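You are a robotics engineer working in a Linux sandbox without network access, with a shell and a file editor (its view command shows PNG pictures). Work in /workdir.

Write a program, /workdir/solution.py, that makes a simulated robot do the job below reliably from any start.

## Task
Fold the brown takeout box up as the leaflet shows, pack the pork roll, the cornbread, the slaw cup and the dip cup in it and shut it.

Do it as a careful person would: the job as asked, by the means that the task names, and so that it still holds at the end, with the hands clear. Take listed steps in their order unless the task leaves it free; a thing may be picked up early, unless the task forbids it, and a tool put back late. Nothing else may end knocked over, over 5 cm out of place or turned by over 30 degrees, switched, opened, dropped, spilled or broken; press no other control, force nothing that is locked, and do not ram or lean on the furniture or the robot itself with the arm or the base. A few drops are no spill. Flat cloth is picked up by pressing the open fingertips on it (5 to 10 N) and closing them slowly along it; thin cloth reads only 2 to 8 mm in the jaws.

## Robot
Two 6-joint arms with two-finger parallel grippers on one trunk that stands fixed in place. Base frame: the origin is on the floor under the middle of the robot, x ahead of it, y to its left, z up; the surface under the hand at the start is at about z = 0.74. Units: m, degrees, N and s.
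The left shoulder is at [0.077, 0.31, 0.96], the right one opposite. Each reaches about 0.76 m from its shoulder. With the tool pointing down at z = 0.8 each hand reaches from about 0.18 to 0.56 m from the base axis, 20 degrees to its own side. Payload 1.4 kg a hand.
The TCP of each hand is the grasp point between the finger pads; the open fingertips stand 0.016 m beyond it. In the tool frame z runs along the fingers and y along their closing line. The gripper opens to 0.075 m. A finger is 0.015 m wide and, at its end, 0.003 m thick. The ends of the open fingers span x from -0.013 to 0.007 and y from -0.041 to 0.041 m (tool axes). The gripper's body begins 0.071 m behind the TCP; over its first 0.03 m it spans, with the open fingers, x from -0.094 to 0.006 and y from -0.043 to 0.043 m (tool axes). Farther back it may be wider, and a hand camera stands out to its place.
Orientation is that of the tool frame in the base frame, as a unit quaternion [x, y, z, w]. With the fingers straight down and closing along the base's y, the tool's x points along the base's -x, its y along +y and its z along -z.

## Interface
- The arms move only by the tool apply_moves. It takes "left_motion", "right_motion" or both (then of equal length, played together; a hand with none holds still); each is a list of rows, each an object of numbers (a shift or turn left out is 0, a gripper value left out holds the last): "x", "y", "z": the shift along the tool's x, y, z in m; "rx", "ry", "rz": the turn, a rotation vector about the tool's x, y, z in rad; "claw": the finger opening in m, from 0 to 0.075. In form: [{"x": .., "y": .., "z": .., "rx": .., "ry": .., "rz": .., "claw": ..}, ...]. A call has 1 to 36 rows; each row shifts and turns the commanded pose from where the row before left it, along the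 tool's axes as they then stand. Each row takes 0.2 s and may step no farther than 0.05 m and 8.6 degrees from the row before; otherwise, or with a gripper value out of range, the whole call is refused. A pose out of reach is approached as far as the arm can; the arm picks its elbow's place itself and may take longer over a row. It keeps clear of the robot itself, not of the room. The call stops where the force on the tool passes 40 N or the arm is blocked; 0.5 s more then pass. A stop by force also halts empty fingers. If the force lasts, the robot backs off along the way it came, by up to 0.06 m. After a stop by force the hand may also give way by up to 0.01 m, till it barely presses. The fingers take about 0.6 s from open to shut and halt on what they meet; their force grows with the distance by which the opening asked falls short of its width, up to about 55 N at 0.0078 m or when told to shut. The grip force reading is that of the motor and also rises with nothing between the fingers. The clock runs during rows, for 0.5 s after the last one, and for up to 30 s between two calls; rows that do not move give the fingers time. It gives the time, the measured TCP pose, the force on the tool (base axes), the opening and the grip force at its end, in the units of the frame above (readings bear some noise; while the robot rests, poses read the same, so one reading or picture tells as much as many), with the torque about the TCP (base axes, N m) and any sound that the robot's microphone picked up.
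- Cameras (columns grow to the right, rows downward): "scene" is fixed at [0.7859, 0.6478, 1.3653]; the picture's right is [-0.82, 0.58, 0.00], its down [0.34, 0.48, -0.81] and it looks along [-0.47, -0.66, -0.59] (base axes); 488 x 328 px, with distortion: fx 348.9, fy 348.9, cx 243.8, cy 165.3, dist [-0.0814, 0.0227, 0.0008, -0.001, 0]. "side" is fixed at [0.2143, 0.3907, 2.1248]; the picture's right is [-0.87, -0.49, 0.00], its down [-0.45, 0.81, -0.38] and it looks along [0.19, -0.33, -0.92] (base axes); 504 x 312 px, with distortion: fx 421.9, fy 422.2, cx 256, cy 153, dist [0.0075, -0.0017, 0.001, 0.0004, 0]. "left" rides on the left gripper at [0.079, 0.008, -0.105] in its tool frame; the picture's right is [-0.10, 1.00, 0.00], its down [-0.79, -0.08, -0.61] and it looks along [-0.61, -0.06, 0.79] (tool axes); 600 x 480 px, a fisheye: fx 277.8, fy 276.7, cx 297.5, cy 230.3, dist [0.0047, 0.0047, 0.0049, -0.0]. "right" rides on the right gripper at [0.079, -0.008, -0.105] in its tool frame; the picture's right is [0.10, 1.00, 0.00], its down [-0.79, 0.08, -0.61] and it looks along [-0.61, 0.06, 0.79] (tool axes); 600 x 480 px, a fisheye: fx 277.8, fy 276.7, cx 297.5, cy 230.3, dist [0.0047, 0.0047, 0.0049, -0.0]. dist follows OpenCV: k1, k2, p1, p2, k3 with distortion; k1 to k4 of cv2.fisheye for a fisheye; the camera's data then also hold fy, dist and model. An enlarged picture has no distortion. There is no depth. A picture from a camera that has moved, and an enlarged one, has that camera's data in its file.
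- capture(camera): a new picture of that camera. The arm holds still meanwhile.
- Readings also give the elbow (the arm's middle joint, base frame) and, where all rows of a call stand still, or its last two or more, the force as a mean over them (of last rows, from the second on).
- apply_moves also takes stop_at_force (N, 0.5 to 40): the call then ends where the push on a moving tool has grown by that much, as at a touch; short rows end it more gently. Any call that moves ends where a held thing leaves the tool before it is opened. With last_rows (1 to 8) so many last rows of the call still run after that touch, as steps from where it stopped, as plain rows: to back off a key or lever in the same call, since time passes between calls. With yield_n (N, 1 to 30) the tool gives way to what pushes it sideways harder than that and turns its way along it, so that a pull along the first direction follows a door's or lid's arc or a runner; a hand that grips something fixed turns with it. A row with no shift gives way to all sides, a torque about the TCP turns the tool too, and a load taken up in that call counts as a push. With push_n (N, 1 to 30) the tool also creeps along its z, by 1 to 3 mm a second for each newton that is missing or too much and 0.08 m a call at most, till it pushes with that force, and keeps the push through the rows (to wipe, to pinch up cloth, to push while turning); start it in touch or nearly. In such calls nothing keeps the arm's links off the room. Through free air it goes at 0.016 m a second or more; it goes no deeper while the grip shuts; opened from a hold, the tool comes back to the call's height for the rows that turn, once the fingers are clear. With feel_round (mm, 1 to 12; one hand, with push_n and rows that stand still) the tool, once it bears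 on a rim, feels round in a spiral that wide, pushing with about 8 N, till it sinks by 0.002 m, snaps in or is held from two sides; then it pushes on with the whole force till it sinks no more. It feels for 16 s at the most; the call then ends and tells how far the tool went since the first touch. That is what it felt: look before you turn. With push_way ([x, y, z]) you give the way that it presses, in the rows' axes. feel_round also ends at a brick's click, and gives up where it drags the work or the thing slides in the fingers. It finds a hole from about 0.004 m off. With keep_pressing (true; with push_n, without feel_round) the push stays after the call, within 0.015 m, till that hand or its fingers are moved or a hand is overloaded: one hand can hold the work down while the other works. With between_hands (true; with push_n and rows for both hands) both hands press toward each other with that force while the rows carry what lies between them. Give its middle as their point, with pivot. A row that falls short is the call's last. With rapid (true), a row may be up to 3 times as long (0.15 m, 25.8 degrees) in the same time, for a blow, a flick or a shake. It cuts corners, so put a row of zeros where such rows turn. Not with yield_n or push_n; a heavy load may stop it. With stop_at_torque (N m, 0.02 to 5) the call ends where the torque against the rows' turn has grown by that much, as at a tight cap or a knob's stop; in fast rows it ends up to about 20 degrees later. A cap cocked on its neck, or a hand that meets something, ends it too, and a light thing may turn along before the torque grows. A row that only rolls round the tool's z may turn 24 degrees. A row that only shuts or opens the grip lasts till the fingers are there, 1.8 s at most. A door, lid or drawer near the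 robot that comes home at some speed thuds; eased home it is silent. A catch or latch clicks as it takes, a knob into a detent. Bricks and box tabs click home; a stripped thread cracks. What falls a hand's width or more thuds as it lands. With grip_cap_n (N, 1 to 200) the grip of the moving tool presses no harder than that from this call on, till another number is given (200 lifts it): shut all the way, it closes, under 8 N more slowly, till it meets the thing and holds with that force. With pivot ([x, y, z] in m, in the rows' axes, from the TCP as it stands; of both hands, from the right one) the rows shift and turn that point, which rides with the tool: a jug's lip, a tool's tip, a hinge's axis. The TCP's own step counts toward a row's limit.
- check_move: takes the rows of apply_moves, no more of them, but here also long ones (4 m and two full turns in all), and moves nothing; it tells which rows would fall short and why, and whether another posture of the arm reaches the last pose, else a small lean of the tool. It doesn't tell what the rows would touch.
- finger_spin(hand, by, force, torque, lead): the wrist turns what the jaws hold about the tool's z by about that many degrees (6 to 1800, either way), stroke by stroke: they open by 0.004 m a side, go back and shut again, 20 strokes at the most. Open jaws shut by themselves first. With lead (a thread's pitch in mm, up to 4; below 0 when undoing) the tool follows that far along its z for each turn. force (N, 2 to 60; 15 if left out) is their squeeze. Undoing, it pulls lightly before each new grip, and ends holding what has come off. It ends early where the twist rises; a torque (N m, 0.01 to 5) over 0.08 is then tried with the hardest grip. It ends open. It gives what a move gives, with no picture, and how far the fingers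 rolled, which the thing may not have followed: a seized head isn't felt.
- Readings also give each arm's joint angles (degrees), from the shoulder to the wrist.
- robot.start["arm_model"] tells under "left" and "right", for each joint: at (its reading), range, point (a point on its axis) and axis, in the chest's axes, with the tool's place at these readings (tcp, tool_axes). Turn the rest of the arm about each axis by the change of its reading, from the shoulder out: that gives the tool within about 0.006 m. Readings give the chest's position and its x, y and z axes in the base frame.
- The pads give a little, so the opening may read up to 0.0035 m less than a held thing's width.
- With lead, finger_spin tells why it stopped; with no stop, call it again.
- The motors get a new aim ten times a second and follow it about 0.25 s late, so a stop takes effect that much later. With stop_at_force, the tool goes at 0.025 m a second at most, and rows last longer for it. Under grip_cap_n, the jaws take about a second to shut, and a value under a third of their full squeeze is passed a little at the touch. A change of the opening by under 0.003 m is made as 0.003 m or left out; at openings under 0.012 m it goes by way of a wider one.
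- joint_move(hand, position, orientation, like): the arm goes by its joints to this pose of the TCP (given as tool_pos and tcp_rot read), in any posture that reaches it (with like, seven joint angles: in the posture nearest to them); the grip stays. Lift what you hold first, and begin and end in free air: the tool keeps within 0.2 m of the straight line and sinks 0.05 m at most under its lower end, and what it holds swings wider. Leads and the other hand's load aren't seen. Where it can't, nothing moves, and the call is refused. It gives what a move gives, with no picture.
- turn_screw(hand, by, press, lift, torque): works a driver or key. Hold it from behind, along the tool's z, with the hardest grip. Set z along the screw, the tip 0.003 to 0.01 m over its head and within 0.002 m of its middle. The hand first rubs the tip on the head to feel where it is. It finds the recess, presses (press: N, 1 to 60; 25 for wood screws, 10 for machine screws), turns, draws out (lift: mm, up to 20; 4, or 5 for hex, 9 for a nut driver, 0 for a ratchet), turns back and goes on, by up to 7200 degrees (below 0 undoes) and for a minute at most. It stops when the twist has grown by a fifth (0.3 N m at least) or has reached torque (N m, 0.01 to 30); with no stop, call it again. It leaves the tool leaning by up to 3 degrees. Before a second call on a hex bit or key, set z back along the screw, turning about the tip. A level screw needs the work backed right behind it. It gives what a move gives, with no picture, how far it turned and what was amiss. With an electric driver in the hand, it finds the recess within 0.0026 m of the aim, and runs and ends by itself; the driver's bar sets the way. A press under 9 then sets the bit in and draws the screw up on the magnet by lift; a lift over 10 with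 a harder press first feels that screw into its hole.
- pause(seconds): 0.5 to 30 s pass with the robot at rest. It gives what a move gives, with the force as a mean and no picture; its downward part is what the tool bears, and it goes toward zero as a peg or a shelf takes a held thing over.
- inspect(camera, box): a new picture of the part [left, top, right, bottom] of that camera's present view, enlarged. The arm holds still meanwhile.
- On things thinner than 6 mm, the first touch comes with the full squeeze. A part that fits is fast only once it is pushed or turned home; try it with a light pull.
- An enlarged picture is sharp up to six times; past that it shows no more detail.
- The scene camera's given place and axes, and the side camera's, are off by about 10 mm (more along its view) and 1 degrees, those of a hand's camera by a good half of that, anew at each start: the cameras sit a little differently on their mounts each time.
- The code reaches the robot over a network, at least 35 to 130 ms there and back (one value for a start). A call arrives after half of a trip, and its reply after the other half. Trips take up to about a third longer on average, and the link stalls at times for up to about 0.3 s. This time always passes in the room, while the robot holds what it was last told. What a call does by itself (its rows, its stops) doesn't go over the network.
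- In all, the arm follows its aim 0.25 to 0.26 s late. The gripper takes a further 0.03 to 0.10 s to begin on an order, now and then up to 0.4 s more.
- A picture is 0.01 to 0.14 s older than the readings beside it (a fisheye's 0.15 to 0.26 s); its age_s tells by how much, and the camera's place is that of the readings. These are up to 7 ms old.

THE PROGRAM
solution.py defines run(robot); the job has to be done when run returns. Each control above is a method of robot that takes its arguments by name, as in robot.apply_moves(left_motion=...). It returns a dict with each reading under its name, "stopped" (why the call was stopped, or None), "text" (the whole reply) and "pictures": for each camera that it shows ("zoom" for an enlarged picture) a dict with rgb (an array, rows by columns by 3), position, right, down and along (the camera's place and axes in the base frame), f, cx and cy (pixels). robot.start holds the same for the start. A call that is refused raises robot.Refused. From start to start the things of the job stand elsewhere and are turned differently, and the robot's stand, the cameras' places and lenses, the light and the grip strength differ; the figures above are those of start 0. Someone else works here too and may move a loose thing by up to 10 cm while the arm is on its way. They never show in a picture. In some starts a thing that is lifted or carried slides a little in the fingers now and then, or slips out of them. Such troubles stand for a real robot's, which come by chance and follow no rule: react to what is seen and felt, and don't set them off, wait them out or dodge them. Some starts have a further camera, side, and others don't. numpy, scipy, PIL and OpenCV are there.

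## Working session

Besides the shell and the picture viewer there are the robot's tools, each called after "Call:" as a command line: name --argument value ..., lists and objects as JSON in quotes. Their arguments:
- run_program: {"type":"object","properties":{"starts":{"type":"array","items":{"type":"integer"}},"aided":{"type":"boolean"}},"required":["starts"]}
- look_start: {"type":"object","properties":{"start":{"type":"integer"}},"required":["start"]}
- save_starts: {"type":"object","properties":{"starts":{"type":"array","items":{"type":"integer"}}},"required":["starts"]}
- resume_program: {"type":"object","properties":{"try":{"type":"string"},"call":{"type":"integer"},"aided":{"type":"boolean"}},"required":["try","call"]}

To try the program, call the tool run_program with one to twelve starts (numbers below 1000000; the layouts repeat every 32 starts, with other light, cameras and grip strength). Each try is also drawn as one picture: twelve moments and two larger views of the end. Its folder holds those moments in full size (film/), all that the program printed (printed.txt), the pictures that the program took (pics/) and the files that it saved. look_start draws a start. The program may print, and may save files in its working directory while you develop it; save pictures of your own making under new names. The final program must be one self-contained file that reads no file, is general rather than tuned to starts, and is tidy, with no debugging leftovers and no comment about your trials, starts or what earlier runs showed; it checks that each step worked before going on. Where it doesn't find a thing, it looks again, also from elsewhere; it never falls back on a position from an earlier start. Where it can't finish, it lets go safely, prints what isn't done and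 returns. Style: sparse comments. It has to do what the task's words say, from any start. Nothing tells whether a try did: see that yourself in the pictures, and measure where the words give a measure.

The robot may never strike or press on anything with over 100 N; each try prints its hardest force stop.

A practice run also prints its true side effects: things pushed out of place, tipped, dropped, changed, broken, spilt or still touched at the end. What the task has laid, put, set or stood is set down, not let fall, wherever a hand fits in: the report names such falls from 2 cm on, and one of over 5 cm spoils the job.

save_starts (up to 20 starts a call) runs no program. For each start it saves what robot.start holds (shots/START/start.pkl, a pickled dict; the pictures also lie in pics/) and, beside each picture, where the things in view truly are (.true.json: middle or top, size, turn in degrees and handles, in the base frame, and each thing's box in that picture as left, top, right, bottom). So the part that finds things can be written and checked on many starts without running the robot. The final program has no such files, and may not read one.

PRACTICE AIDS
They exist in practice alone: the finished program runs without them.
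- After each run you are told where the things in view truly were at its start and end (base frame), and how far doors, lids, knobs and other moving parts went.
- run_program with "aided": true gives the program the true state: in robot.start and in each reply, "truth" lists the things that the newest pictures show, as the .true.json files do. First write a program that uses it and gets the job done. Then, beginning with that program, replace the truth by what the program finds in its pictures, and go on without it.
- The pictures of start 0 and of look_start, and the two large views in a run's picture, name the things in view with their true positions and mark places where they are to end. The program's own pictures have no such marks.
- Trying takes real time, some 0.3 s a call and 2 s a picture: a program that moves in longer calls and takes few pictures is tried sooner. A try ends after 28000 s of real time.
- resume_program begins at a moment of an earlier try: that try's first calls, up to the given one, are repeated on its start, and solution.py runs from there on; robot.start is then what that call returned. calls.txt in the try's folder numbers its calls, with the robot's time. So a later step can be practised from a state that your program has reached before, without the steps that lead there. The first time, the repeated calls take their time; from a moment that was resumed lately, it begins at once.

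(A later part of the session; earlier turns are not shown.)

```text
truly, at the start (base frame, m): brown takeout box middle [0.343, -0.094, 0.741], turned 159.0 degrees; pork roll middle [0.667, 0.291, 0.759], turned -144.0 degrees; brown takeout box inside top [0.343, -0.096, 0.743], turned 159.0 degrees; cornbread middle [0.629, 0.144, 0.757], turned 48.0 degrees; slaw cup middle [0.703, -0.032, 0.76], turned 156.0 degrees; dip cup middle [0.538, 0.196, 0.756], turned -148.0 degrees; brown takeout box back wall middle [0.3, -0.204, 0.741], turned to -0.0 degrees (shut 90.0, open 0.0); brown takeout box right side middle [0.224, -0.048, 0.741], turned to 0.0 degrees (shut 90.0, open 0.0); brown takeout box right back ear middle [0.181, -0.157, 0.741], turned to 0.0 degrees (shut 90.0, open 0.0); brown takeout box left side middle [0.463, -0.141, 0.741], turned to 0.0 degrees (shut 90.0, open 0.0); brown takeout box front wall middle [0.386, 0.016, 0.741], turned to -0.0 degrees (shut 90.0, open 0.0); brown takeout box left back ear middle [0.42, -0.25, 0.741], turned to 0.0 degrees (shut 90.0, open 0.0); brown takeout box wall top middle [0.397, 0.044, 0.741], turned to -0.0 degrees (shut 90.0, open 0.0); brown takeout box right front ear middle [0.266, 0.062, 0.741], turned to -0.0 degrees (shut 90.0, open 0.0); brown takeout box lid middle [0.259, -0.31, 0.741], turned to 0.0 degrees (shut 90.0, open 0.0); brown takeout box inner wall middle [0.408, 0.071, 0.741], turned to -0.0 degrees (shut 90.0, open 0.0)
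truly, at the end (base frame, m): brown takeout box middle [0.434, 0.079, 0.741], turned 153.0 degrees; pork roll middle [0.407, 0.027, 0.762], turned 151.0 degrees; brown takeout box inside top [0.433, 0.077, 0.743], turned 153.0 degrees; cornbread middle [0.494, 0.069, 0.76], turned 63.0 degrees; slaw cup middle [0.393, 0.127, 0.763], turned 127.0 degrees; dip cup middle [0.444, 0.098, 0.759], turned 167.0 degrees; brown takeout box back wall middle [0.393, -0.004, 0.768], turned to 87.7 degrees (shut 90.0, open 0.0); brown takeout box right side middle [0.343, 0.125, 0.768], turned to 89.7 degrees (shut 90.0, open 0.0); brown takeout box right lid wing middle [0.345, 0.119, 0.77], turned to 89.7 degrees (shut 90.0, open 0.0); brown takeout box right back ear middle [0.33, 0.033, 0.768], turned to 89.6 degrees (shut 90.0, open 0.0); brown takeout box left back ear middle [0.459, -0.033, 0.768], turned to 89.5 degrees (shut 90.0, open 0.0); brown takeout box wall top middle [0.474, 0.158, 0.795], turned to 81.5 degrees (shut 90.0, open 0.0); brown takeout box front wall middle [0.475, 0.161, 0.768], turned to 89.5 degrees (shut 90.0, open 0.0); brown takeout box inner wall middle [0.472, 0.155, 0.769], turned to 97.6 degrees (shut 90.0, open 0.0); brown takeout box lid flap middle [0.47, 0.151, 0.766], turned to 85.4 degrees (shut 90.0, open 0.0); brown takeout box lid middle [0.431, 0.073, 0.791], turned to 94.4 degrees (shut 90.0, open 0.0)
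truly, parts that move: brown takeout box back wall turns from 90 (shut) to 0 (open) degrees: -0 at the start, -0.4 to 90.5 on the way, 87.7 at the end; brown takeout box right side turns from 90 (shut) to 0 (open) degrees: 0 at the start, 0 to 156.5 on the way, 89.7 at the end; brown takeout box right back ear turns from 90 (shut) to 0 (open) degrees: 0 at the start, -61.6 to 146.2 on the way, 89.6 at the end; brown takeout box left side turns from 90 (shut) to 0 (open) degrees: 0 at the start, 0 to 158.8 on the way, 89.7 at the end; brown takeout box front wall turns from 90 (shut) to 0 (open) degrees: -0 at the start, -0.2 to 90.7 on the way, 89.5 at the end; brown takeout box left back ear turns from 90 (shut) to 0 (open) degrees: 0 at the start, -68.9 to 156.9 on the way, 89.5 at the end; brown takeout box wall top turns from 90 (shut) to 0 (open) degrees: -0 at the start, -0 to 97.5 on the way, 81.5 at the end; brown takeout box right front ear turns from 90 (shut) to 0 (open) degrees: -0 at the start, -61.6 to 164.3 on the way, 89.6 at the end
Trouble at the step "far wing": the hands can't get at the far wing panel together

start 93: the program ran to its end; ended at 1648 s after 1162 calls; force stops 0; side effects: none; picture: runs/100_start93/film.png
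truly, at the start (base frame, m): brown takeout box middle [0.28, -0.227, 0.741], turned 142.0 degrees; pork roll middle [0.606, 0.102, 0.759], turned -105.0 degrees; brown takeout box inside top [0.279, -0.229, 0.743], turned 142.0 degrees; cornbread middle [0.416, 0.064, 0.757], turned -35.0 degrees; slaw cup middle [0.509, -0.023, 0.76], turned -43.0 degrees; dip cup middle [0.586, -0.107, 0.756], turned 94.0 degrees; brown takeout box left side middle [0.381, -0.305, 0.741], turned to 0.0 degrees (shut 90.0, open 0.0); brown takeout box front wall middle [0.352, -0.134, 0.741], turned to -0.0 degrees (shut 90.0, open 0.0); brown takeout box left front ear middle [0.453, -0.212, 0.741], turned to -0.0 degrees (shut 90.0, open 0.0); brown takeout box wall top middle [0.37, -0.11, 0.741], turned to -0.0 degrees (shut 90.0, open 0.0); brown takeout box inner wall middle [0.388, -0.087, 0.741], turned to -0.0 degrees (shut 90.0, open 0.0); brown takeout box back wall middle [0.208, -0.321, 0.741], turned to -0.0 degrees (shut 90.0, open 0.0); brown takeout box left back ear middle [0.31, -0.399, 0.741], turned to 0.0 degrees (shut 90.0, open 0.0); brown takeout box right side middle [0.178, -0.149, 0.741], turned to 0.0 degrees (shut 90.0, open 0.0); brown takeout box right front ear middle [0.25, -0.056, 0.741], turned to -0.0 degrees (shut 90.0, open 0.0); leaflet middle [0.476, -0.497, 0.873], turned -142.0 degrees
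truly, at the end (base frame, m): brown takeout box middle [0.505, 0.073, 0.741], turned 167.0 degrees; pork roll middle [0.49, 0.014, 0.762], turned -13.0 degrees; brown takeout box inside top [0.504, 0.072, 0.743], turned 167.0 degrees; cornbread middle [0.453, 0.105, 0.76], turned -13.0 degrees; slaw cup middle [0.565, 0.076, 0.763], turned 4.0 degrees; dip cup middle [0.51, 0.091, 0.759], turned 140.0 degrees; brown takeout box right back ear middle [0.414, 0.003, 0.768], turned to 89.5 degrees (shut 90.0, open 0.0); brown takeout box back wall middle [0.484, -0.017, 0.768], turned to 87.7 degrees (shut 90.0, open 0.0); brown takeout box left back ear middle [0.555, -0.029, 0.768], turned to 89.5 degrees (shut 90.0, open 0.0); brown takeout box wall top middle [0.525, 0.159, 0.795], turned to 81.4 degrees (shut 90.0, open 0.0); brown takeout box lid middle [0.503, 0.066, 0.791], turned to 94.4 degrees (shut 90.0, open 0.0); brown takeout box right lid wing middle [0.41, 0.091, 0.77], turned to 92.3 degrees (shut 90.0, open 0.0); brown takeout box right side middle [0.406, 0.096, 0.768], turned to 89.8 degrees (shut 90.0, open 0.0); brown takeout box front wall middle [0.525, 0.163, 0.768], turned to 89.5 degrees (shut 90.0, open 0.0); brown takeout box inner wall middle [0.524, 0.156, 0.769], turned to 97.8 degrees (shut 90.0, open 0.0); brown takeout box lid flap middle [0.523, 0.151, 0.766], turned to 85.4 degrees (shut 90.0, open 0.0)
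truly, parts that move: brown takeout box left side turns from 90 (shut) to 0 (open) degrees: 0 at the start, 0 to 155.8 on the way, 89.7 at the end; brown takeout box front wall turns from 90 (shut) to 0 (open) degrees: -0 at the start, -0.9 to 90.7 on the way, 89.5 at the end; brown takeout box left front ear turns from 90 (shut) to 0 (open) degrees: -0 at the start, -58.3 to 151.1 on the way, 89.6 at the end; brown takeout box wall top turns from 90 (shut) to 0 (open) degrees: -0 at the start, -0 to 98.4 on the way, 81.4 at the end; brown takeout box inner wall turns from 90 (shut) to 0 (open) degrees: -0 at the start, -0 to 108.9 on the way, 97.8 at the end; brown takeout box back wall turns from 90 (shut) to 0 (open) degrees: -0 at the start, -1.4 to 90.5 on the way, 87.7 at the end; brown takeout box left back ear turns from 90 (shut) to 0 (open) degrees: 0 at the start, -58.3 to 154.8 on the way, 89.5 at the end; brown takeout box right side turns from 90 (shut) to 0 (open) degrees: 0 at the start, 0 to 159.8 on the way, 89.8 at the end

start 65: the program ran to its end; ended at 1691 s after 1134 calls; force stops 0; side effects: none; picture: runs/100_start65/film.png
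truly, at the start (base frame, m): brown takeout box middle [0.262, -0.167, 0.741], turned 126.0 degrees; pork roll middle [0.524, 0.201, 0.759], turned -135.0 degrees; brown takeout box inside top [0.26, -0.168, 0.743], turned 126.0 degrees; cornbread middle [0.621, 0.167, 0.757], turned 176.0 degrees; slaw cup middle [0.65, 0.019, 0.76], turned 56.0 degrees; dip cup middle [0.468, 0.079, 0.756], turned 50.0 degrees; brown takeout box front wall middle [0.357, -0.097, 0.741], turned to -0.0 degrees (shut 90.0, open 0.0); brown takeout box wall top middle [0.381, -0.08, 0.741], turned to -0.0 degrees (shut 90.0, open 0.0); brown takeout box inner wall middle [0.405, -0.062, 0.741], turned to -0.0 degrees (shut 90.0, open 0.0); brown takeout box right side middle [0.186, -0.064, 0.741], turned to 0.0 degrees (shut 90.0, open 0.0); brown takeout box right front ear middle [0.281, 0.005, 0.741], turned to -0.0 degrees (shut 90.0, open 0.0); brown takeout box left side middle [0.337, -0.271, 0.741], turned to 0.0 degrees (shut 90.0, open 0.0); brown takeout box left front ear middle [0.432, -0.201, 0.741], turned to -0.0 degrees (shut 90.0, open 0.0); brown takeout box back wall middle [0.166, -0.237, 0.741], turned to -0.0 degrees (shut 90.0, open 0.0); brown takeout box left back ear middle [0.243, -0.34, 0.741], turned to 0.0 degrees (shut 90.0, open 0.0); leaflet middle [0.54, -0.373, 0.873], turned -131.0 degrees
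truly, at the end (base frame, m): brown takeout box middle [0.443, 0.095, 0.741], turned 159.0 degrees; pork roll middle [0.421, 0.038, 0.762], turned 158.0 degrees; brown takeout box inside top [0.442, 0.093, 0.743], turned 159.0 degrees; cornbread middle [0.508, 0.092, 0.76], turned 158.0 degrees; slaw cup middle [0.398, 0.134, 0.763], turned 65.0 degrees; dip cup middle [0.451, 0.114, 0.759], turned 77.0 degrees; brown takeout box back wall middle [0.41, 0.008, 0.768], turned to 87.8 degrees (shut 90.0, open 0.0); brown takeout box right front ear middle [0.407, 0.203, 0.768], turned to 89.6 degrees (shut 90.0, open 0.0); brown takeout box left back ear middle [0.479, -0.014, 0.768], turned to 89.5 degrees (shut 90.0, open 0.0); brown takeout box wall top middle [0.474, 0.178, 0.795], turned to 81.1 degrees (shut 90.0, open 0.0); brown takeout box right side middle [0.348, 0.131, 0.768], turned to 89.7 degrees (shut 90.0, open 0.0); brown takeout box right lid wing middle [0.352, 0.125, 0.77], turned to 94.0 degrees (shut 90.0, open 0.0); brown takeout box front wall middle [0.476, 0.181, 0.768], turned to 89.5 degrees (shut 90.0, open 0.0); brown takeout box inner wall middle [0.473, 0.174, 0.769], turned to 98.0 degrees (shut 90.0, open 0.0); brown takeout box lid flap middle [0.472, 0.17, 0.766], turned to 85.4 degrees (shut 90.0, open 0.0); brown takeout box lid middle [0.44, 0.088, 0.791], turned to 94.4 degrees (shut 90.0, open 0.0)
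truly, parts that move: brown takeout box front wall turns from 90 (shut) to 0 (open) degrees: -0 at the start, -6.5 to 90.6 on the way, 89.5 at the end; brown takeout box wall top turns from 90 (shut) to 0 (open) degrees: -0 at the start, -0.1 to 98 on the way, 81.1 at the end; brown takeout box inner wall turns from 90 (shut) to 0 (open) degrees: -0 at the start, -0.3 to 109.6 on the way, 98 at the end; brown takeout box right side turns from 90 (shut) to 0 (open) degrees: 0 at the start, 0 to 157.1 on the way, 89.7 at the end; brown takeout box right front ear turns from 90 (shut) to 0 (open) degrees: -0 at the start, -64 to 150.4 on the way, 89.6 at the end; brown takeout box left side turns from 90 (shut) to 0 (open) degrees: 0 at the start, 0 to 160.5 on the way, 89.8 at the end; brown takeout box left front ear turns from 90 (shut) to 0 (open) degrees: -0 at the start, -75.9 to 162 on the way, 89.6 at the end; brown takeout box back wall turns from 90 (shut) to 0 (open) degrees: -0 at the start, -1.9 to 90.5 on the way, 87.8 at the end

start 68: the program ran to its end; ended at 1814 s after 1235 calls; force stops 0; side effects: none; picture: runs/100_start68/film.png
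truly, at the start (base frame, m): brown takeout box middle [0.414, -0.098, 0.741], turned 133.0 degrees; pork roll middle [0.644, 0.273, 0.759], turned -77.0 degrees; brown takeout box inside top [0.413, -0.099, 0.743], turned 133.0 degrees; cornbread middle [0.75, 0.199, 0.757], turned 143.0 degrees; slaw cup middle [0.554, 0.19, 0.76], turned -61.0 degrees; dip cup middle [0.716, 0.113, 0.756], turned 52.0 degrees; brown takeout box right back ear middle [0.241, -0.085, 0.741], turned to 0.0 degrees (shut 90.0, open 0.0); brown takeout box back wall middle [0.328, -0.179, 0.741], turned to -0.0 degrees (shut 90.0, open 0.0); brown takeout box right side middle [0.326, -0.004, 0.741], turned to 0.0 degrees (shut 90.0, open 0.0); brown takeout box right lid wing middle [0.162, -0.173, 0.741], turned to 0.0 degrees (shut 90.0, open 0.0); brown takeout box lid middle [0.245, -0.256, 0.741], turned to 0.0 degrees (shut 90.0, open 0.0); brown takeout box right front ear middle [0.412, 0.076, 0.741], turned to -0.0 degrees (shut 90.0, open 0.0); brown takeout box front wall middle [0.5, -0.017, 0.741], turned to -0.0 degrees (shut 90.0, open 0.0); brown takeout box left back ear middle [0.416, -0.272, 0.741], turned to 0.0 degrees (shut 90.0, open 0.0); brown takeout box left side middle [0.502, -0.191, 0.741], turned to 0.0 degrees (shut 90.0, open 0.0); brown takeout box wall top middle [0.522, 0.004, 0.741], turned to -0.0 degrees (shut 90.0, open 0.0)
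truly, at the end (base frame, m): brown takeout box middle [0.457, 0.109, 0.741], turned 152.0 degrees; pork roll middle [0.43, 0.061, 0.762], turned -27.0 degrees; brown takeout box inside top [0.456, 0.108, 0.743], turned 152.0 degrees; cornbread middle [0.518, 0.106, 0.76], turned 152.0 degrees; slaw cup middle [0.414, 0.159, 0.763], turned -74.0 degrees; dip cup middle [0.467, 0.133, 0.759], turned 53.0 degrees; brown takeout box right front ear middle [0.434, 0.221, 0.768], turned to 89.6 degrees (shut 90.0, open 0.0); brown takeout box back wall middle [0.414, 0.027, 0.768], turned to 87.7 degrees (shut 90.0, open 0.0); brown takeout box right side middle [0.367, 0.157, 0.768], turned to 89.9 degrees (shut 90.0, open 0.0); brown takeout box right lid wing middle [0.369, 0.151, 0.77], turned to 91.4 degrees (shut 90.0, open 0.0); brown takeout box left back ear middle [0.479, -0.003, 0.768], turned to 89.5 degrees (shut 90.0, open 0.0); brown takeout box right back ear middle [0.352, 0.065, 0.768], turned to 89.5 degrees (shut 90.0, open 0.0); brown takeout box wall top middle [0.498, 0.188, 0.795], turned to 82.1 degrees (shut 90.0, open 0.0); brown takeout box front wall middle [0.5, 0.19, 0.768], turned to 89.5 degrees (shut 90.0, open 0.0); brown takeout box inner wall middle [0.496, 0.184, 0.769], turned to 97.1 degrees (shut 90.0, open 0.0); brown takeout box lid flap middle [0.494, 0.18, 0.766], turned to 85.3 degrees (shut 90.0, open 0.0)
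truly, parts that move: brown takeout box right back ear turns from 90 (shut) to 0 (open) degrees: 0 at the start, -66.4 to 160.7 on the way, 89.5 at the end; brown takeout box back wall turns from 90 (shut) to 0 (open) degrees: -0 at the start, -0.3 to 90.5 on the way, 87.7 at the end; brown takeout box right side turns from 90 (shut) to 0 (open) degrees: 0 at the start, 0 to 157.7 on the way, 89.9 at the end; brown takeout box right lid wing turns from 90 (shut) to 0 (open) degrees: 0 at the start, 0 to 163.5 on the way, 91.4 at the end; brown takeout box lid turns from 90 (shut) to 0 (open) degrees: 0 at the start, -1.5 to 94.5 on the way, 94.4 at the end; brown takeout box right front ear turns from 90 (shut) to 0 (open) degrees: -0 at the start, -66.3 to 157.1 on the way, 89.6 at the end; brown takeout box front wall turns from 90 (shut) to 0 (open) degrees: -0 at the start, -2.3 to 90.6 on the way, 89.5 at the end; brown takeout box left back ear turns from 90 (shut) to 0 (open) degrees: 0 at the start, -53.8 to 152.5 on the way, 89.5 at the end
Trouble at the step "far front ear": the far front ear panel is stuck
Trouble at the step "inner": the inner panel stays flat

start 72: the program ran to its end; ended at 1686 s after 1196 calls; force stops 0; side effects: none; picture: runs/100_start72/film.png
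truly, at the start (base frame, m): brown takeout box middle [0.379, -0.104, 0.741], turned 140.0 degrees; pork roll middle [0.554, 0.2, 0.759], turned 70.0 degrees; brown takeout box inside top [0.378, -0.105, 0.743], turned 140.0 degrees; cornbread middle [0.616, 0.076, 0.757], turned 133.0 degrees; slaw cup middle [0.704, 0.115, 0.76], turned 89.0 degrees; dip cup middle [0.702, -0.055, 0.756], turned 85.0 degrees; brown takeout box back wall middle [0.304, -0.195, 0.741], turned to -0.0 degrees (shut 90.0, open 0.0); brown takeout box left back ear middle [0.403, -0.276, 0.741], turned to 0.0 degrees (shut 90.0, open 0.0); brown takeout box left side middle [0.478, -0.186, 0.741], turned to 0.0 degrees (shut 90.0, open 0.0); brown takeout box lid middle [0.232, -0.282, 0.741], turned to 0.0 degrees (shut 90.0, open 0.0); brown takeout box right back ear middle [0.205, -0.113, 0.741], turned to 0.0 degrees (shut 90.0, open 0.0); brown takeout box right side middle [0.28, -0.022, 0.741], turned to 0.0 degrees (shut 90.0, open 0.0); brown takeout box left lid wing middle [0.32, -0.36, 0.741], turned to 0.0 degrees (shut 90.0, open 0.0); leaflet middle [0.475, -0.405, 0.873], turned -131.0 degrees; brown takeout box front wall middle [0.454, -0.013, 0.741], turned to -0.0 degrees (shut 90.0, open 0.0); brown takeout box left front ear middle [0.552, -0.095, 0.741], turned to -0.0 degrees (shut 90.0, open 0.0)
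truly, at the end (base frame, m): brown takeout box middle [0.488, 0.093, 0.741], turned 149.0 degrees; pork roll middle [0.458, 0.047, 0.762], turned -30.0 degrees; brown takeout box inside top [0.487, 0.092, 0.743], turned 149.0 degrees; cornbread middle [0.451, 0.145, 0.76], turned 59.0 degrees; slaw cup middle [0.552, 0.083, 0.763], turned 58.0 degrees; dip cup middle [0.499, 0.108, 0.759], turned 131.0 degrees; brown takeout box right side middle [0.401, 0.145, 0.768], turned to 89.7 degrees (shut 90.0, open 0.0); brown takeout box right lid wing middle [0.404, 0.138, 0.77], turned to 94.5 degrees (shut 90.0, open 0.0); brown takeout box right front ear middle [0.471, 0.206, 0.768], turned to 89.6 degrees (shut 90.0, open 0.0); brown takeout box back wall middle [0.441, 0.013, 0.768], turned to 87.8 degrees (shut 90.0, open 0.0); brown takeout box right back ear middle [0.381, 0.054, 0.768], turned to 89.5 degrees (shut 90.0, open 0.0); brown takeout box left back ear middle [0.505, -0.02, 0.768], turned to 89.5 degrees (shut 90.0, open 0.0); brown takeout box wall top middle [0.533, 0.169, 0.795], turned to 80.1 degrees (shut 90.0, open 0.0); brown takeout box lid middle [0.485, 0.087, 0.791], turned to 94.4 degrees (shut 90.0, open 0.0); brown takeout box inner wall middle [0.531, 0.166, 0.77], turned to 99.0 degrees (shut 90.0, open 0.0); brown takeout box front wall middle [0.535, 0.172, 0.768], turned to 89.6 degrees (shut 90.0, open 0.0)
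truly, parts that move: brown takeout box back wall turns from 90 (shut) to 0 (open) degrees: -0 at the start, -0.9 to 90.5 on the way, 87.8 at the end; brown takeout box left back ear turns from 90 (shut) to 0 (open) degrees: 0 at the start, -55.9 to 151.7 on the way, 89.5 at the end; brown takeout box left side turns from 90 (shut) to 0 (open) degrees: 0 at the start, 0 to 154.8 on the way, 89.7 at the end; brown takeout box lid turns from 90 (shut) to 0 (open) degrees: 0 at the start, -1.7 to 94.4 on the way, 94.4 at the end; brown takeout box right back ear turns from 90 (shut) to 0 (open) degrees: 0 at the start, -71.7 to 160.6 on the way, 89.5 at the end; brown takeout box right side turns from 90 (shut) to 0 (open) degrees: 0 at the start, 0 to 159.1 on the way, 89.7 at the end; brown takeout box left lid wing turns from 90 (shut) to 0 (open) degrees: 0 at the start, 0 to 159.3 on the way, 90.7 at the end; brown takeout box front wall turns from 90 (shut) to 0 (open) degrees: -0 at the start, -0.2 to 90.6 on the way, 89.6 at the end

start 86: the program ran to its end; ended at 1982 s after 1351 calls; force stops 0; side effects: to roll on the floor; to bread on the floor; to slaw on the floor; to sauce on the floor; to roll broken; to bread broken; picture: runs/100_start86/film.png
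truly, at the start (base frame, m): brown takeout box middle [0.3, -0.13, 0.741], turned 123.0 degrees; pork roll middle [0.521, 0.128, 0.759], turned 18.0 degrees; brown takeout box inside top [0.299, -0.131, 0.743], turned 123.0 degrees; cornbread middle [0.391, 0.133, 0.757], turned 38.0 degrees; slaw cup middle [0.65, -0.092, 0.76], turned -46.0 degrees; dip cup middle [0.562, 0.008, 0.756], turned -15.0 degrees; brown takeout box left side middle [0.369, -0.238, 0.741], turned to 0.0 degrees (shut 90.0, open 0.0); brown takeout box left front ear middle [0.468, -0.174, 0.741], turned to -0.0 degrees (shut 90.0, open 0.0); brown takeout box left back ear middle [0.27, -0.301, 0.741], turned to 0.0 degrees (shut 90.0, open 0.0); brown takeout box front wall middle [0.4, -0.066, 0.741], turned to -0.0 degrees (shut 90.0, open 0.0); brown takeout box back wall middle [0.2, -0.194, 0.741], turned to -0.0 degrees (shut 90.0, open 0.0); brown takeout box wall top middle [0.425, -0.05, 0.741], turned to -0.0 degrees (shut 90.0, open 0.0); brown takeout box inner wall middle [0.449, -0.034, 0.741], turned to -0.0 degrees (shut 90.0, open 0.0); leaflet middle [0.411, -0.499, 0.873], turned -127.0 degrees; brown takeout box right side middle [0.231, -0.022, 0.741], turned to 0.0 degrees (shut 90.0, open 0.0); brown takeout box left lid wing middle [0.166, -0.356, 0.741], turned to 0.0 degrees (shut 90.0, open 0.0)
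truly, at the end (base frame, m): brown takeout box middle [0.379, 0.52, 0.064], turned -113.0 degrees; pork roll middle [0.266, 0.197, 0.013], turned 122.0 degrees; brown takeout box inside top [0.377, 0.52, 0.063], turned -113.0 degrees; slaw cup middle [0.444, 0.564, 0.02], turned 88.0 degrees; dip cup middle [0.387, 0.532, 0.022], turned 51.0 degrees
truly, parts that move: brown takeout box left side turns from 90 (shut) to 0 (open) degrees: 0 at the start, 0 to 154.1 on the way, 89.8 at the end; brown takeout box left front ear turns from 90 (shut) to 0 (open) degrees: -0 at the start, -53.9 to 144.7 on the way, 89.6 at the end; brown takeout box left back ear turns from 90 (shut) to 0 (open) degrees: 0 at the start, -53.8 to 157.6 on the way, 87.5 at the end; brown takeout box front wall turns from 90 (shut) to 0 (open) degrees: -0 at the start, -7.5 to 90.7 on the way, 89.5 at the end; brown takeout box back wall turns from 90 (shut) to 0 (open) degrees: -0 at the start, -1.4 to 53.2 on the way, 16.3 at the end; brown takeout box wall top turns from 90 (shut) to 0 (open) degrees: -0 at the start, -0.1 to 98.4 on the way, 82.7 at the end; brown takeout box inner wall turns from 90 (shut) to 0 (open) degrees: -0 at the start, -0 to 107.1 on the way, 96.5 at the end; brown takeout box right side turns from 90 (shut) to 0 (open) degrees: 0 at the start, 0 to 155.3 on the way, 89.1 at the end
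Trouble at the step "top": the inner panel is stuck
Trouble at the step "pack": the box has moved
Trouble at the step "pack": the pork roll is not to be seen
Trouble at the step "near wing": the left arm was held up (stopped in row 2 (left hand): the arm was blocked (hand on something outside); the commanded pose is now the measured one)
Trouble at the step "shut": the box has moved
Trouble at the step "shut": the box is not to be made out
Trouble at the step "shut": the box is not to be made out
Trouble at the step "shut": the box is not to be made out
Trouble at the step "shut": the box is not to be made out
Trouble at the step "shut": the box is not to be made out
Stopped: the step "shut" does not succeed. Not done: shut.

start 83: the program ran to its end; ended at 1542 s after 1071 calls; force stops 0; side effects: to roll on the floor; to roll broken; to roll was dropped, not set down; picture: runs/100_start83/film.png
truly, at the start (base frame, m): brown takeout box middle [0.455, -0.292, 0.741], turned -157.0 degrees; pork roll middle [0.374, 0.008, 0.759], turned 7.0 degrees; brown takeout box inside top [0.456, -0.294, 0.743], turned -157.0 degrees; cornbread middle [0.566, 0.09, 0.757], turned -13.0 degrees; slaw cup middle [0.511, 0.172, 0.76], turned -91.0 degrees; dip cup middle [0.4, 0.174, 0.756], turned -7.0 degrees; brown takeout box right front ear middle [0.291, -0.234, 0.741], turned to -0.0 degrees (shut 90.0, open 0.0); brown takeout box front wall middle [0.409, -0.183, 0.741], turned to -0.0 degrees (shut 90.0, open 0.0); brown takeout box wall top middle [0.397, -0.156, 0.741], turned to -0.0 degrees (shut 90.0, open 0.0); brown takeout box inner wall middle [0.386, -0.129, 0.741], turned to -0.0 degrees (shut 90.0, open 0.0); brown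 takeout box right side middle [0.337, -0.342, 0.741], turned to 0.0 degrees (shut 90.0, open 0.0); brown takeout box left front ear middle [0.527, -0.134, 0.741], turned to -0.0 degrees (shut 90.0, open 0.0); brown takeout box left side middle [0.573, -0.242, 0.741], turned to 0.0 degrees (shut 90.0, open 0.0); brown takeout box right back ear middle [0.383, -0.45, 0.741], turned to 0.0 degrees (shut 90.0, open 0.0); brown takeout box back wall middle [0.501, -0.401, 0.741], turned to -0.0 degrees (shut 90.0, open 0.0); brown takeout box left back ear middle [0.619, -0.351, 0.741], turned to 0.0 degrees (shut 90.0, open 0.0)
truly, at the end (base frame, m): brown takeout box middle [0.377, 0.016, 0.742], turned 156.0 degrees; pork roll middle [0.242, 0.222, 0.013], turned 125.0 degrees; brown takeout box inside top [0.376, 0.014, 0.743], turned 156.0 degrees; cornbread middle [0.55, 0.259, 0.757], turned -8.0 degrees; slaw cup middle [0.511, 0.172, 0.76], turned -91.0 degrees; dip cup middle [0.4, 0.174, 0.756], turned -7.0 degrees; brown takeout box left back ear middle [0.407, -0.095, 0.769], turned to 88.5 degrees (shut 90.0, open 0.0); brown takeout box right front ear middle [0.346, 0.126, 0.769], turned to 89.6 degrees (shut 90.0, open 0.0); brown takeout box right side middle [0.284, 0.057, 0.768], turned to 88.9 degrees (shut 90.0, open 0.0); brown takeout box left lid wing middle [0.389, -0.247, 0.742], turned to 0.3 degrees (shut 90.0, open 0.0); brown takeout box wall top middle [0.413, 0.097, 0.795], turned to 80.0 degrees (shut 90.0, open 0.0); brown takeout box left side middle [0.47, -0.026, 0.768], turned to 88.8 degrees (shut 90.0, open 0.0); brown takeout box back wall middle [0.329, -0.092, 0.742], turned to -0.0 degrees (shut 90.0, open 0.0); brown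 takeout box inner wall middle [0.411, 0.093, 0.77], turned to 99.1 degrees (shut 90.0, open 0.0); brown takeout box front wall middle [0.414, 0.1, 0.768], turned to 89.6 degrees (shut 90.0, open 0.0); brown takeout box lid middle [0.283, -0.195, 0.741], turned to 0.0 degrees (shut 90.0, open 0.0)
truly, parts that move: brown takeout box right front ear turns from 90 (shut) to 0 (open) degrees: -0 at the start, -59.3 to 158.5 on the way, 89.6 at the end; brown takeout box front wall turns from 90 (shut) to 0 (open) degrees: -0 at the start, -0.4 to 91.6 on the way, 89.6 at the end; brown takeout box wall top turns from 90 (shut) to 0 (open) degrees: -0 at the start, -1.2 to 98 on the way, 80 at the end; brown takeout box inner wall turns from 90 (shut) to 0 (open) degrees: -0 at the start, -0.4 to 109.6 on the way, 99.1 at the end; brown takeout box right side turns from 90 (shut) to 0 (open) degrees: 0 at the start, 0 to 155.4 on the way, 88.9 at the end; brown takeout box left front ear turns from 90 (shut) to 0 (open) degrees: -0 at the start, -51.7 to 157.5 on the way, 89.6 at the end; brown takeout box left side turns from 90 (shut) to 0 (open) degrees: 0 at the start, 0 to 154 on the way, 88.8 at the end; brown takeout box right back ear turns from 90 (shut) to 0 (open) degrees: 0 at the start, -57.1 to 157.7 on the way, 87.3 at the end
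Trouble at the step "far": the fingers have slipped over the edge of the far panel
Trouble at the step "pack": the box has moved
Trouble at the step "pack": the pork roll is not firmly in the hand
Trouble at the step "pack": the pork roll is not firmly in the hand
Trouble at the step "pack": the pork roll is not firmly in the hand
Stopped: the step "pack" does not succeed. Not done: pack, far wing, near wing, flap, back, shut.
```

```bash
cd /workdir; for s in 77 89 71 74 70 93 65 68 72; do tail -1 runs/100_start$s/log.txt | cut -c1-200; done; for s in 86 83; do echo "=== $s"; awk '/^== top/{p=1} p' runs/100_start$s/log.txt | grep -v -E "^ [0-9]+ (inner|fw|nw|flap|press|close|load|r[0-9]+) | fit " | cut -c1-175 | head -75; done
```

```text
END call 1409 t 2087.3 cpu 341 mem 174 front=90 top=80 inner=99 back=88 lid=94 flap=85 near=90 nbe=90 nfe=90 nw=94 far=90 fbe=90 ffe=90 fw=94
END call 1160 t 1705.5 cpu 267 mem 173 front=90 top=79 inner=100 back=88 lid=94 flap=85 near=90 nbe=90 nfe=90 nw=93 far=90 fbe=90 ffe=90 fw=92
END call 1341 t 1817.7 cpu 252 mem 174 front=90 top=80 inner=99 back=88 lid=94 flap=85 near=90 nbe=90 nfe=90 nw=93 far=90 fbe=90 ffe=90 fw=92
END call 1230 t 1845.0 cpu 415 mem 174 front=90 top=81 inner=98 back=88 lid=94 flap=85 near=90 nbe=90 nfe=90 nw=93 far=90 fbe=90 ffe=90 fw=91
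END call 1198 t 1686.8 cpu 302 mem 174 front=90 top=82 inner=98 back=88 lid=94 flap=85 near=90 nbe=90 nfe=90 nw=90 far=90 fbe=90 ffe=90 fw=91
END call 1162 t 1647.5 cpu 254 mem 175 front=90 top=81 inner=98 back=88 lid=94 flap=85 near=90 nbe=90 nfe=90 nw=92 far=90 fbe=90 ffe=90 fw=92
END call 1134 t 1690.2 cpu 280 mem 174 front=90 top=81 inner=98 back=88 lid=94 flap=85 near=90 nbe=90 nfe=90 nw=94 far=90 fbe=90 ffe=90 fw=93
END call 1235 t 1813.5 cpu 314 mem 174 front=90 top=82 inner=97 back=88 lid=94 flap=85 near=90 nbe=90 nfe=90 nw=91 far=90 fbe=90 ffe=90 fw=92
END call 1196 t 1685.5 cpu 285 mem 175 front=90 top=80 inner=99 back=88 lid=94 flap=85 near=90 nbe=90 nfe=90 nw=94 far=90 fbe=90 ffe=90 fw=91
=== 86
== top (try 1) call 603 t 882 cpu 152 [322. -45.2 139.9]
 straighten 1.00 near
 glance left 114 0.97 109 [1.9 -0.3 0.7]
 wall near 2.4 23.8 <341 -48 140> front=48 top=29 inner=5 near=81 nbe=89 nfe=89 fbe=88
 left [3.8 -3.5 0.5] <344 -52 140> front=48 top=29 inner=5 near=92 nbe=89 nfe=89 fbe=88
 LOOK 623 True err [1. 0.3 0.3] front=48/? inner=37/? near=83/83 nbe=90/89 nfe=93/89 far=81/80 fbe=87/88 ffe=82/? 
 straighten 1.00 far
 glance right 119 0.94 118 [0.9 0.1 -0.6]
 wall far 2.4 23.7 <341 -47 140> front=47 top=29 inner=5 near=83 nbe=89 nfe=89 far=81 fbe=88 ffe=80
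 left [-1.2 -0. 1.6] <340 -45 140 t1> front=47 top=29 inner=5 near=83 nbe=89 nfe=89 far=92 fbe=88 ffe=88
 LOOK 640 True err [0.4 0.4 0.6] front=47/? inner=36/? near=83/83 nbe=90/89 nfe=93/89 far=88/88 fbe=87/88 ffe=82/? 
== top (try 2) call 640 t 932 cpu 158 [323.1 -44.3 140.1]
 pair 0.97 top left z [-0.1 0. -1. ] x [1. 0. -0.1] pin [0. 60.] [0.4 -0.3 -0.9]
 glance right 93 0.84 101 [1.8 -0. 1.1]
 pin right [-3.6 -1. -2.1]
 glance left 107 0.97 94 [-0.1 -1. -0.1]
PRINT Trouble at the step "top": the inner panel is stuck
 !! 661 joint_move 
 !! 662 joint_move 
 LOOK 671 True err [-0.7 0.7 0.3] front=53/50 inner=33/34 near=86/? nbe=90/89 nfe=93/89 far=85/86 fbe=87/88 ffe=82/? 
 FOOD 675 cornbread err [-0.2 -0.2 -4.1] 0.69 125 
 FOOD 675 slaw cup err [-1. -2.8 0. ] 0.85 144 
 FOOD 675 dip cup err [0.8 -2.5 0. ] 0.86 188 
 FOOD 675 pork roll err [4. -0.6 -0.2] 0.87 159 
== top (try 2) call 675 t 972 cpu 168 [315. -51.1 140.7]
 straighten 1.00 near
 glance left 96 0.87 105 [3.4 -0.6 -0.3]
 wall near 2.4 23.5 <332 -52 141> front=50 top=29 inner=4 near=86 nbe=89 nfe=89 fbe=88
 left [2.1 -4. 0.7] <336 -56 141> front=50 top=29 inner=4 near=92 nbe=89 nfe=89 fbe=88
 LOOK 695 True err [-0.7 -0.1 0.3] front=50/? top=17/? inner=19/? near=87/85 nbe=90/89 nfe=93/89 far=86/86 fbe=87/88 ffe=82/? 
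 straighten 1.00 far
 glance right 113 0.95 106 [-0.1 -0.2 -0.3]
 wall far 2.4 23.7 <333 -53 141> front=50 top=29 inner=4 near=85 nbe=89 nfe=89 far=86 fbe=88 ffe=84
 left [-2.5 -1. -0.4] <329 -50 141> front=50 top=29 inner=4 near=85 nbe=89 nfe=89 far=92 fbe=88 ffe=89
 LOOK 713 True err [0.2 -0.2 0.5] front=50/? top=17/? inner=19/? near=87/85 nbe=90/89 nfe=93/89 far=87/88 fbe=87/88 ffe=82/? 
== top (try 3) call 713 t 1025 cpu 172 [311.9 -50. 140.9]
 pair 0.98 top left z [-0.1 -0. -1. ] x [1. 0. -0.1] pin [0. 60.] [0.4 -0.3 -0.9]
 glance right 77 0.77 87 [2. 0.1 0.8]
 pin right [-4.1 -2. -2.3]
 glance left 102 0.93 107 [0.7 0.9 0.4]
 clamp 14 25.9 9.5 [-5.2 4.2 -2.8] 0 <329 -51 141> front=90 top=97 inner=61
 clamp 20 24.299999999999997 16.1 [-4.9 3.4 -2.7] 0 <329 -51 141> front=89 top=96 inner=65
 clamp 32 11.299999999999999 18.6 [-4.8 0.2 -1. ] 0 <328 -51 141> front=90 top=70 inner=107
 push 1.00 8.6 31.7 [2.4 -0.9 -5.9] 0 <328 -52 141> front=90 top=73 inner=107 near=90 nbe=89 nfe=90 far=90 fbe=88 ffe=90
 eased 14.6 [0.9 -1.5 -0.8] <328 -52 141> front=90 top=78 inner=102
 clamp 10 9.2 9.7 [0.8 -1.1 -0.8] 0 <328 -52 141> front=90 top=79 inner=101
 !! 750 apply_moves heard: click, click
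 push 1.00 9.2 9.3 [4.6 -0.7 -14.1] 2 <328 -52 141> front=90 top=82 inner=98 near=89 nbe=89 nfe=90 far=90 fbe=88 ffe=90
 LOOK 760 True err [0.1 -0.8 0.5] front=87/? top=81/? inner=100/? near=91/? nbe=90/89 nfe=90/90 far=90/90 fbe=87/88 ffe=90/? 
== pack (try 1) call 760 t 1093 cpu 175 [310.8 -52.6 140.9]
 try pack [430. 50. 134.9] cost 2.06 merit 1.14
 haul 1.00 left 1 [310.8 -52.6 140.9] [430. 50. 134.9]
 glance left 184 0.94 188 [1.4 -3.1 -1.8]
 wall front 9.2 26.3 <330 -51 142 t2> front=90 top=83 inner=97 near=89 nfe=90 far=90 fbe=88 ffe=90
 left [-0.3 0.3 -1.9] <447 49 135 t2> front=90 top=83 inner=97 near=89 nbe=89 nfe=90 far=90 ffe=90
 LOOK 780 True err [1. -0. 0.5] front=90/90 top=81/? inner=101/98 near=92/89 nbe=90/? nfe=90/90 far=91/? fbe=87/88 ffe=90/? 
 ease pork roll 0.90
 carry 0.90 pork roll left [3.1 0. 11.4] [0.3 0. -1. ] [393.1 11.8 134.9] -17
 FOOD 786 pork roll err [7.4 0.7 -1. ] 1.00 90 
 seen [2.1 -1.1 0. ] -0.5
 shut 45.400000000000006 2.5 [-0.4 0.6 -0.4] <588 284 759 -29 t0>
 leg 45.400000000000006 2.8 [1.3 0.7 -4.4] <590 284 772 -29 t1>
 leg 42.4 6.8 [0.4 -2.3 -4.9] <408 11 818 -45 t2>
 glance left 3 0.03 101 [0.7 -0.7 1.5]
PRINT Trouble at the step "pack": the box has moved
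 !! 800 joint_move 
 !! 801 joint_move 
 LOOK 807 True err [0.7 2.5 0.2] front=92/? top=81/? inner=104/98 near=91/89 nbe=90/88 nfe=90/? far=91/90 fbe=87/88 ffe=90/90 
 FOOD 811 cornbread err [-2.7 2.6 -2.7] 0.71 228 
 FOOD 811 slaw cup err [-0.5 -0.7 0. ] 0.79 239 
 FOOD 811 dip cup err [0.9 -1.2 0. ] 0.80 287 
 FOOD 811 pork roll err None None not there
 FOOD 815 pork roll err None None not there
 FOOD 822 pork roll err None None not there
 FOOD 829 pork roll err None None not there
=== 83
== top (try 1) call 707 t 1084 cpu 223 [409.4 -139.8 -165.3]
 straighten 1.00 near
 glance right 67 0.93 67 [1.4 1.9 -0.1]
 wall near 2.6 22.7 <415 -135 196> front=48 inner=14 near=80 nbe=88 nfe=89 far=77 fbe=89 ffe=88
 left [2.6 1.4 -0.5] <422 -133 196> front=48 inner=14 near=92 nbe=88 nfe=89 far=77 fbe=89 ffe=88
 LOOK 727 True err [2.3 0.8 0.3] front=48/48 inner=15/15 near=86/86 nbe=86/88 nfe=91/89 far=77/? fbe=89/? ffe=90/88 
 straighten 0.97 far
 glance right 78 0.96 78 [1.2 -0.8 1.9]
 wall far back ear 2.6 21.7 <418 -133 197> inner=14 near=86 nbe=88 far=77 fbe=88 ffe=88
 left [-2. -0.8 -1.4] <414 -134 196> inner=14 near=86 nbe=88 far=92 fbe=89 ffe=88
 LOOK 747 True err [2.2 0.8 0.4] front=48/48 inner=16/15 near=86/86 nbe=86/88 nfe=91/89 far=88/? fbe=89/? ffe=90/88 
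== top (try 2) call 747 t 1134 cpu 228 [406.4 -139. -164.4]
 pair 0.92 top left z [-0.1 -0. -1. ] x [1. 0. -0.1] pin [0. 60.] [0. -0.3 -0.9]
 glance right 78 0.97 79 [0.8 -1.2 0.7]
 pin right [-0.4 -2.4 -3.5]
 glance left 148 0.98 148 [1.5 -0.1 -0.3]
 clamp 14 24.6 10.5 [-1.3 5.9 -2.4] 0 <414 -134 196> front=89 top=96 inner=64
 clamp 20 24.0 15.3 [-1.3 5.6 -2.2] 0 <414 -134 196> front=89 top=94 inner=67
 clamp 32 12.5 24.4 [0.1 1.3 -2.1] 0 <414 -134 196> front=90 top=70 inner=105
 clamp 50 8.3 52.8 [-0.2 -0.6 -1.9] 0 <414 -134 196> front=90 top=71 inner=110
 push 1.00 8.3 53.1 [-0.1 -2.1 -5.1] 0 <414 -134 196> front=90 top=71 inner=110 near=89 nbe=88 nfe=90 far=88 fbe=89 ffe=90
 eased 15.4 [-1.5 -0.2 3.2] <414 -134 196> front=90 top=70 inner=109
 clamp 10 10.200000000000001 6.6 [-0.6 0.6 2.5] 0 <414 -134 196> front=90 top=70 inner=109
 push 1.00 10.200000000000001 8.4 [-1. -2.9 -13.4] 0 <414 -134 196> front=90 top=70 inner=109 near=89 nbe=88 nfe=90 far=88 fbe=89 ffe=90
 eased 15.4 [-0.9 -1. -4.1] <414 -134 196> front=90 top=70 inner=109
 clamp 7 10.200000000000001 7.4 [-1. -0.6 -4.3] 0 <414 -134 196> front=90 top=69 inner=109
 push 1.00 10.200000000000001 7.5 [-1. -2.5 -12.9] 0 <414 -134 196> front=90 top=69 inner=109 near=89 nbe=88 nfe=90 far=88 fbe=89 ffe=90
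 eased 15.4 [-0.7 -1.8 -5.8] <414 -134 196> front=90 top=69 inner=109
 clamp 12 9.9 7.7 [0.1 -0.2 -4.7] 0 <414 -134 196> front=90 top=69 inner=109
 push 1.00 9.0 8.6 [0.4 -2.5 -13. ] 0 <414 -134 196> front=90 top=79 inner=101 near=89 nbe=88 nfe=90 far=89 fbe=89 ffe=90
 eased 15.0 [0.1 -1.9 -4. ] <414 -134 196> front=90 top=79 inner=100
 clamp 17 9.0 28.0 [-0.6 -0.4 -4. ] 0 <414 -134 196> front=90 top=80 inner=100
 push 1.00 9.0 28.0 [-0.1 -2.3 -7.1] 0 <414 -134 196> front=90 top=80 inner=100 near=89 nbe=88 nfe=90 far=89 fbe=89 ffe=90
 eased 14.7 [0.1 -1.5 -1.7] <414 -134 196> front=90 top=80 inner=99
 !! 800 apply_moves heard: click, click
 clamp 5 9.0 18.1 [-0.7 -0.6 -1.9] 2 <414 -134 196> front=90 top=81 inner=100
 LOOK 809 True err [2.6 1.5 0.3] front=90/90 top=81/? inner=100/98 near=89/89 nbe=86/88 nfe=90/90 far=90/89 fbe=89/? ffe=90/90 
== pack (try 1) call 809 t 1236 cpu 231 [406.8 -138.3 -164.6]
 try pack [370. 10. -188.9] cost 1.44 merit 1.19
 haul 1.00 left 1 [406.8 -138.3 -164.6] [370. 10. -188.9]
 glance left 185 0.94 180 [2.5 -0.1 -1.5]
 wall front 9.0 28.5 <413 -134 196> front=90 top=81 inner=100 near=89 nbe=88 nfe=90 far=89 fbe=88 ffe=90
 left [-0.7 1. 0.5] <375 13 172> front=90 top=81 inner=100 near=89 nbe=88 nfe=90 far=89 fbe=88 ffe=90
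 LOOK 830 True err [5.1 1.2 -0.2] front=89/90 top=81/? inner=101/98 near=89/89 nbe=86/88 nfe=90/90 far=89/? fbe=89/? ffe=90/90 
 ease pork roll 0.90
 carry 0.90 pork roll left [3.1 0. 11.4] [0.3 0. -1. ] [362. -43.9 -189.1] -59
 FOOD 834 pork roll err [6.7 3.5 -0.8] 0.97 91 
 seen [1. 0.7 0. ] -0.2
 shut 44.5 3.8 [0.2 1. 0.1] <309 227 759 51 t0>
 leg 44.5 3.7 [1.2 0.2 1.3] <310 227 779 51 t1>
 leg 44.5 3.4 [-0.1 -1.8 3.9] <367 -41 816 -8 t0>
 glance left 0 0.00 88 [-0. -0. 0.]
PRINT Trouble at the step "pack": the box has moved
 !! 848 joint_move 
 !! 849 joint_move 
 LOOK 855 True err [2.1 1.2 0. ] front=89/90 top=81/? inner=105/98 near=89/89 nbe=86/87 nfe=90/90 far=89/89 fbe=89/88 ffe=90/? 
 FOOD 859 cornbread err [8. -1.8 -0. ] 0.75 241 
 FOOD 859 slaw cup err [7.8 -1.9 0. ] 0.68 254 
 FOOD 859 dip cup err [6. 0.2 0. ] 0.88 229 
 FOOD 859 pork roll err None None not there
 FOOD 863 pork roll err None None not there
 FOOD 870 pork roll err None None WRONG 
 FOOD 877 pork roll err None None WRONG 
 FOOD 884 pork roll err None None WRONG 
 FOOD 891 pork roll err [352. -57.1 -76.4] 0.58 89 WRONG 
== pack (try 2) call 891 t 1318 cpu 244 [399.3 -139.5 -178.8]
 try pack [370. 10. -188.9] cost 1.44 merit 1.19
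 haul 1.00 left 1 [399.3 -139.5 -178.8] [370. 10. -188.9]
 !! 893 apply_moves heard: thud
 glance left 219 0.98 210 [1.5 -0.7 -1.5]
 wall front 9.0 31.0 <407 -135 182> front=90 top=81 inner=100 near=89 nbe=87 nfe=90 far=89 fbe=88 ffe=90
 left [0.3 0.1 2. ] <378 14 172> front=90 top=81 inner=100 near=89 nbe=87 nfe=90 far=89 fbe=88 ffe=90
 LOOK 912 True err [5. 1. 0.] front=90/90 top=81/? inner=109/98 near=89/? nbe=86/87 nfe=90/90 far=89/89 fbe=89/88 ffe=90/? WRONG ['inner']
 ease pork roll -inf
 shelf pork roll () 1 3 0.36
```

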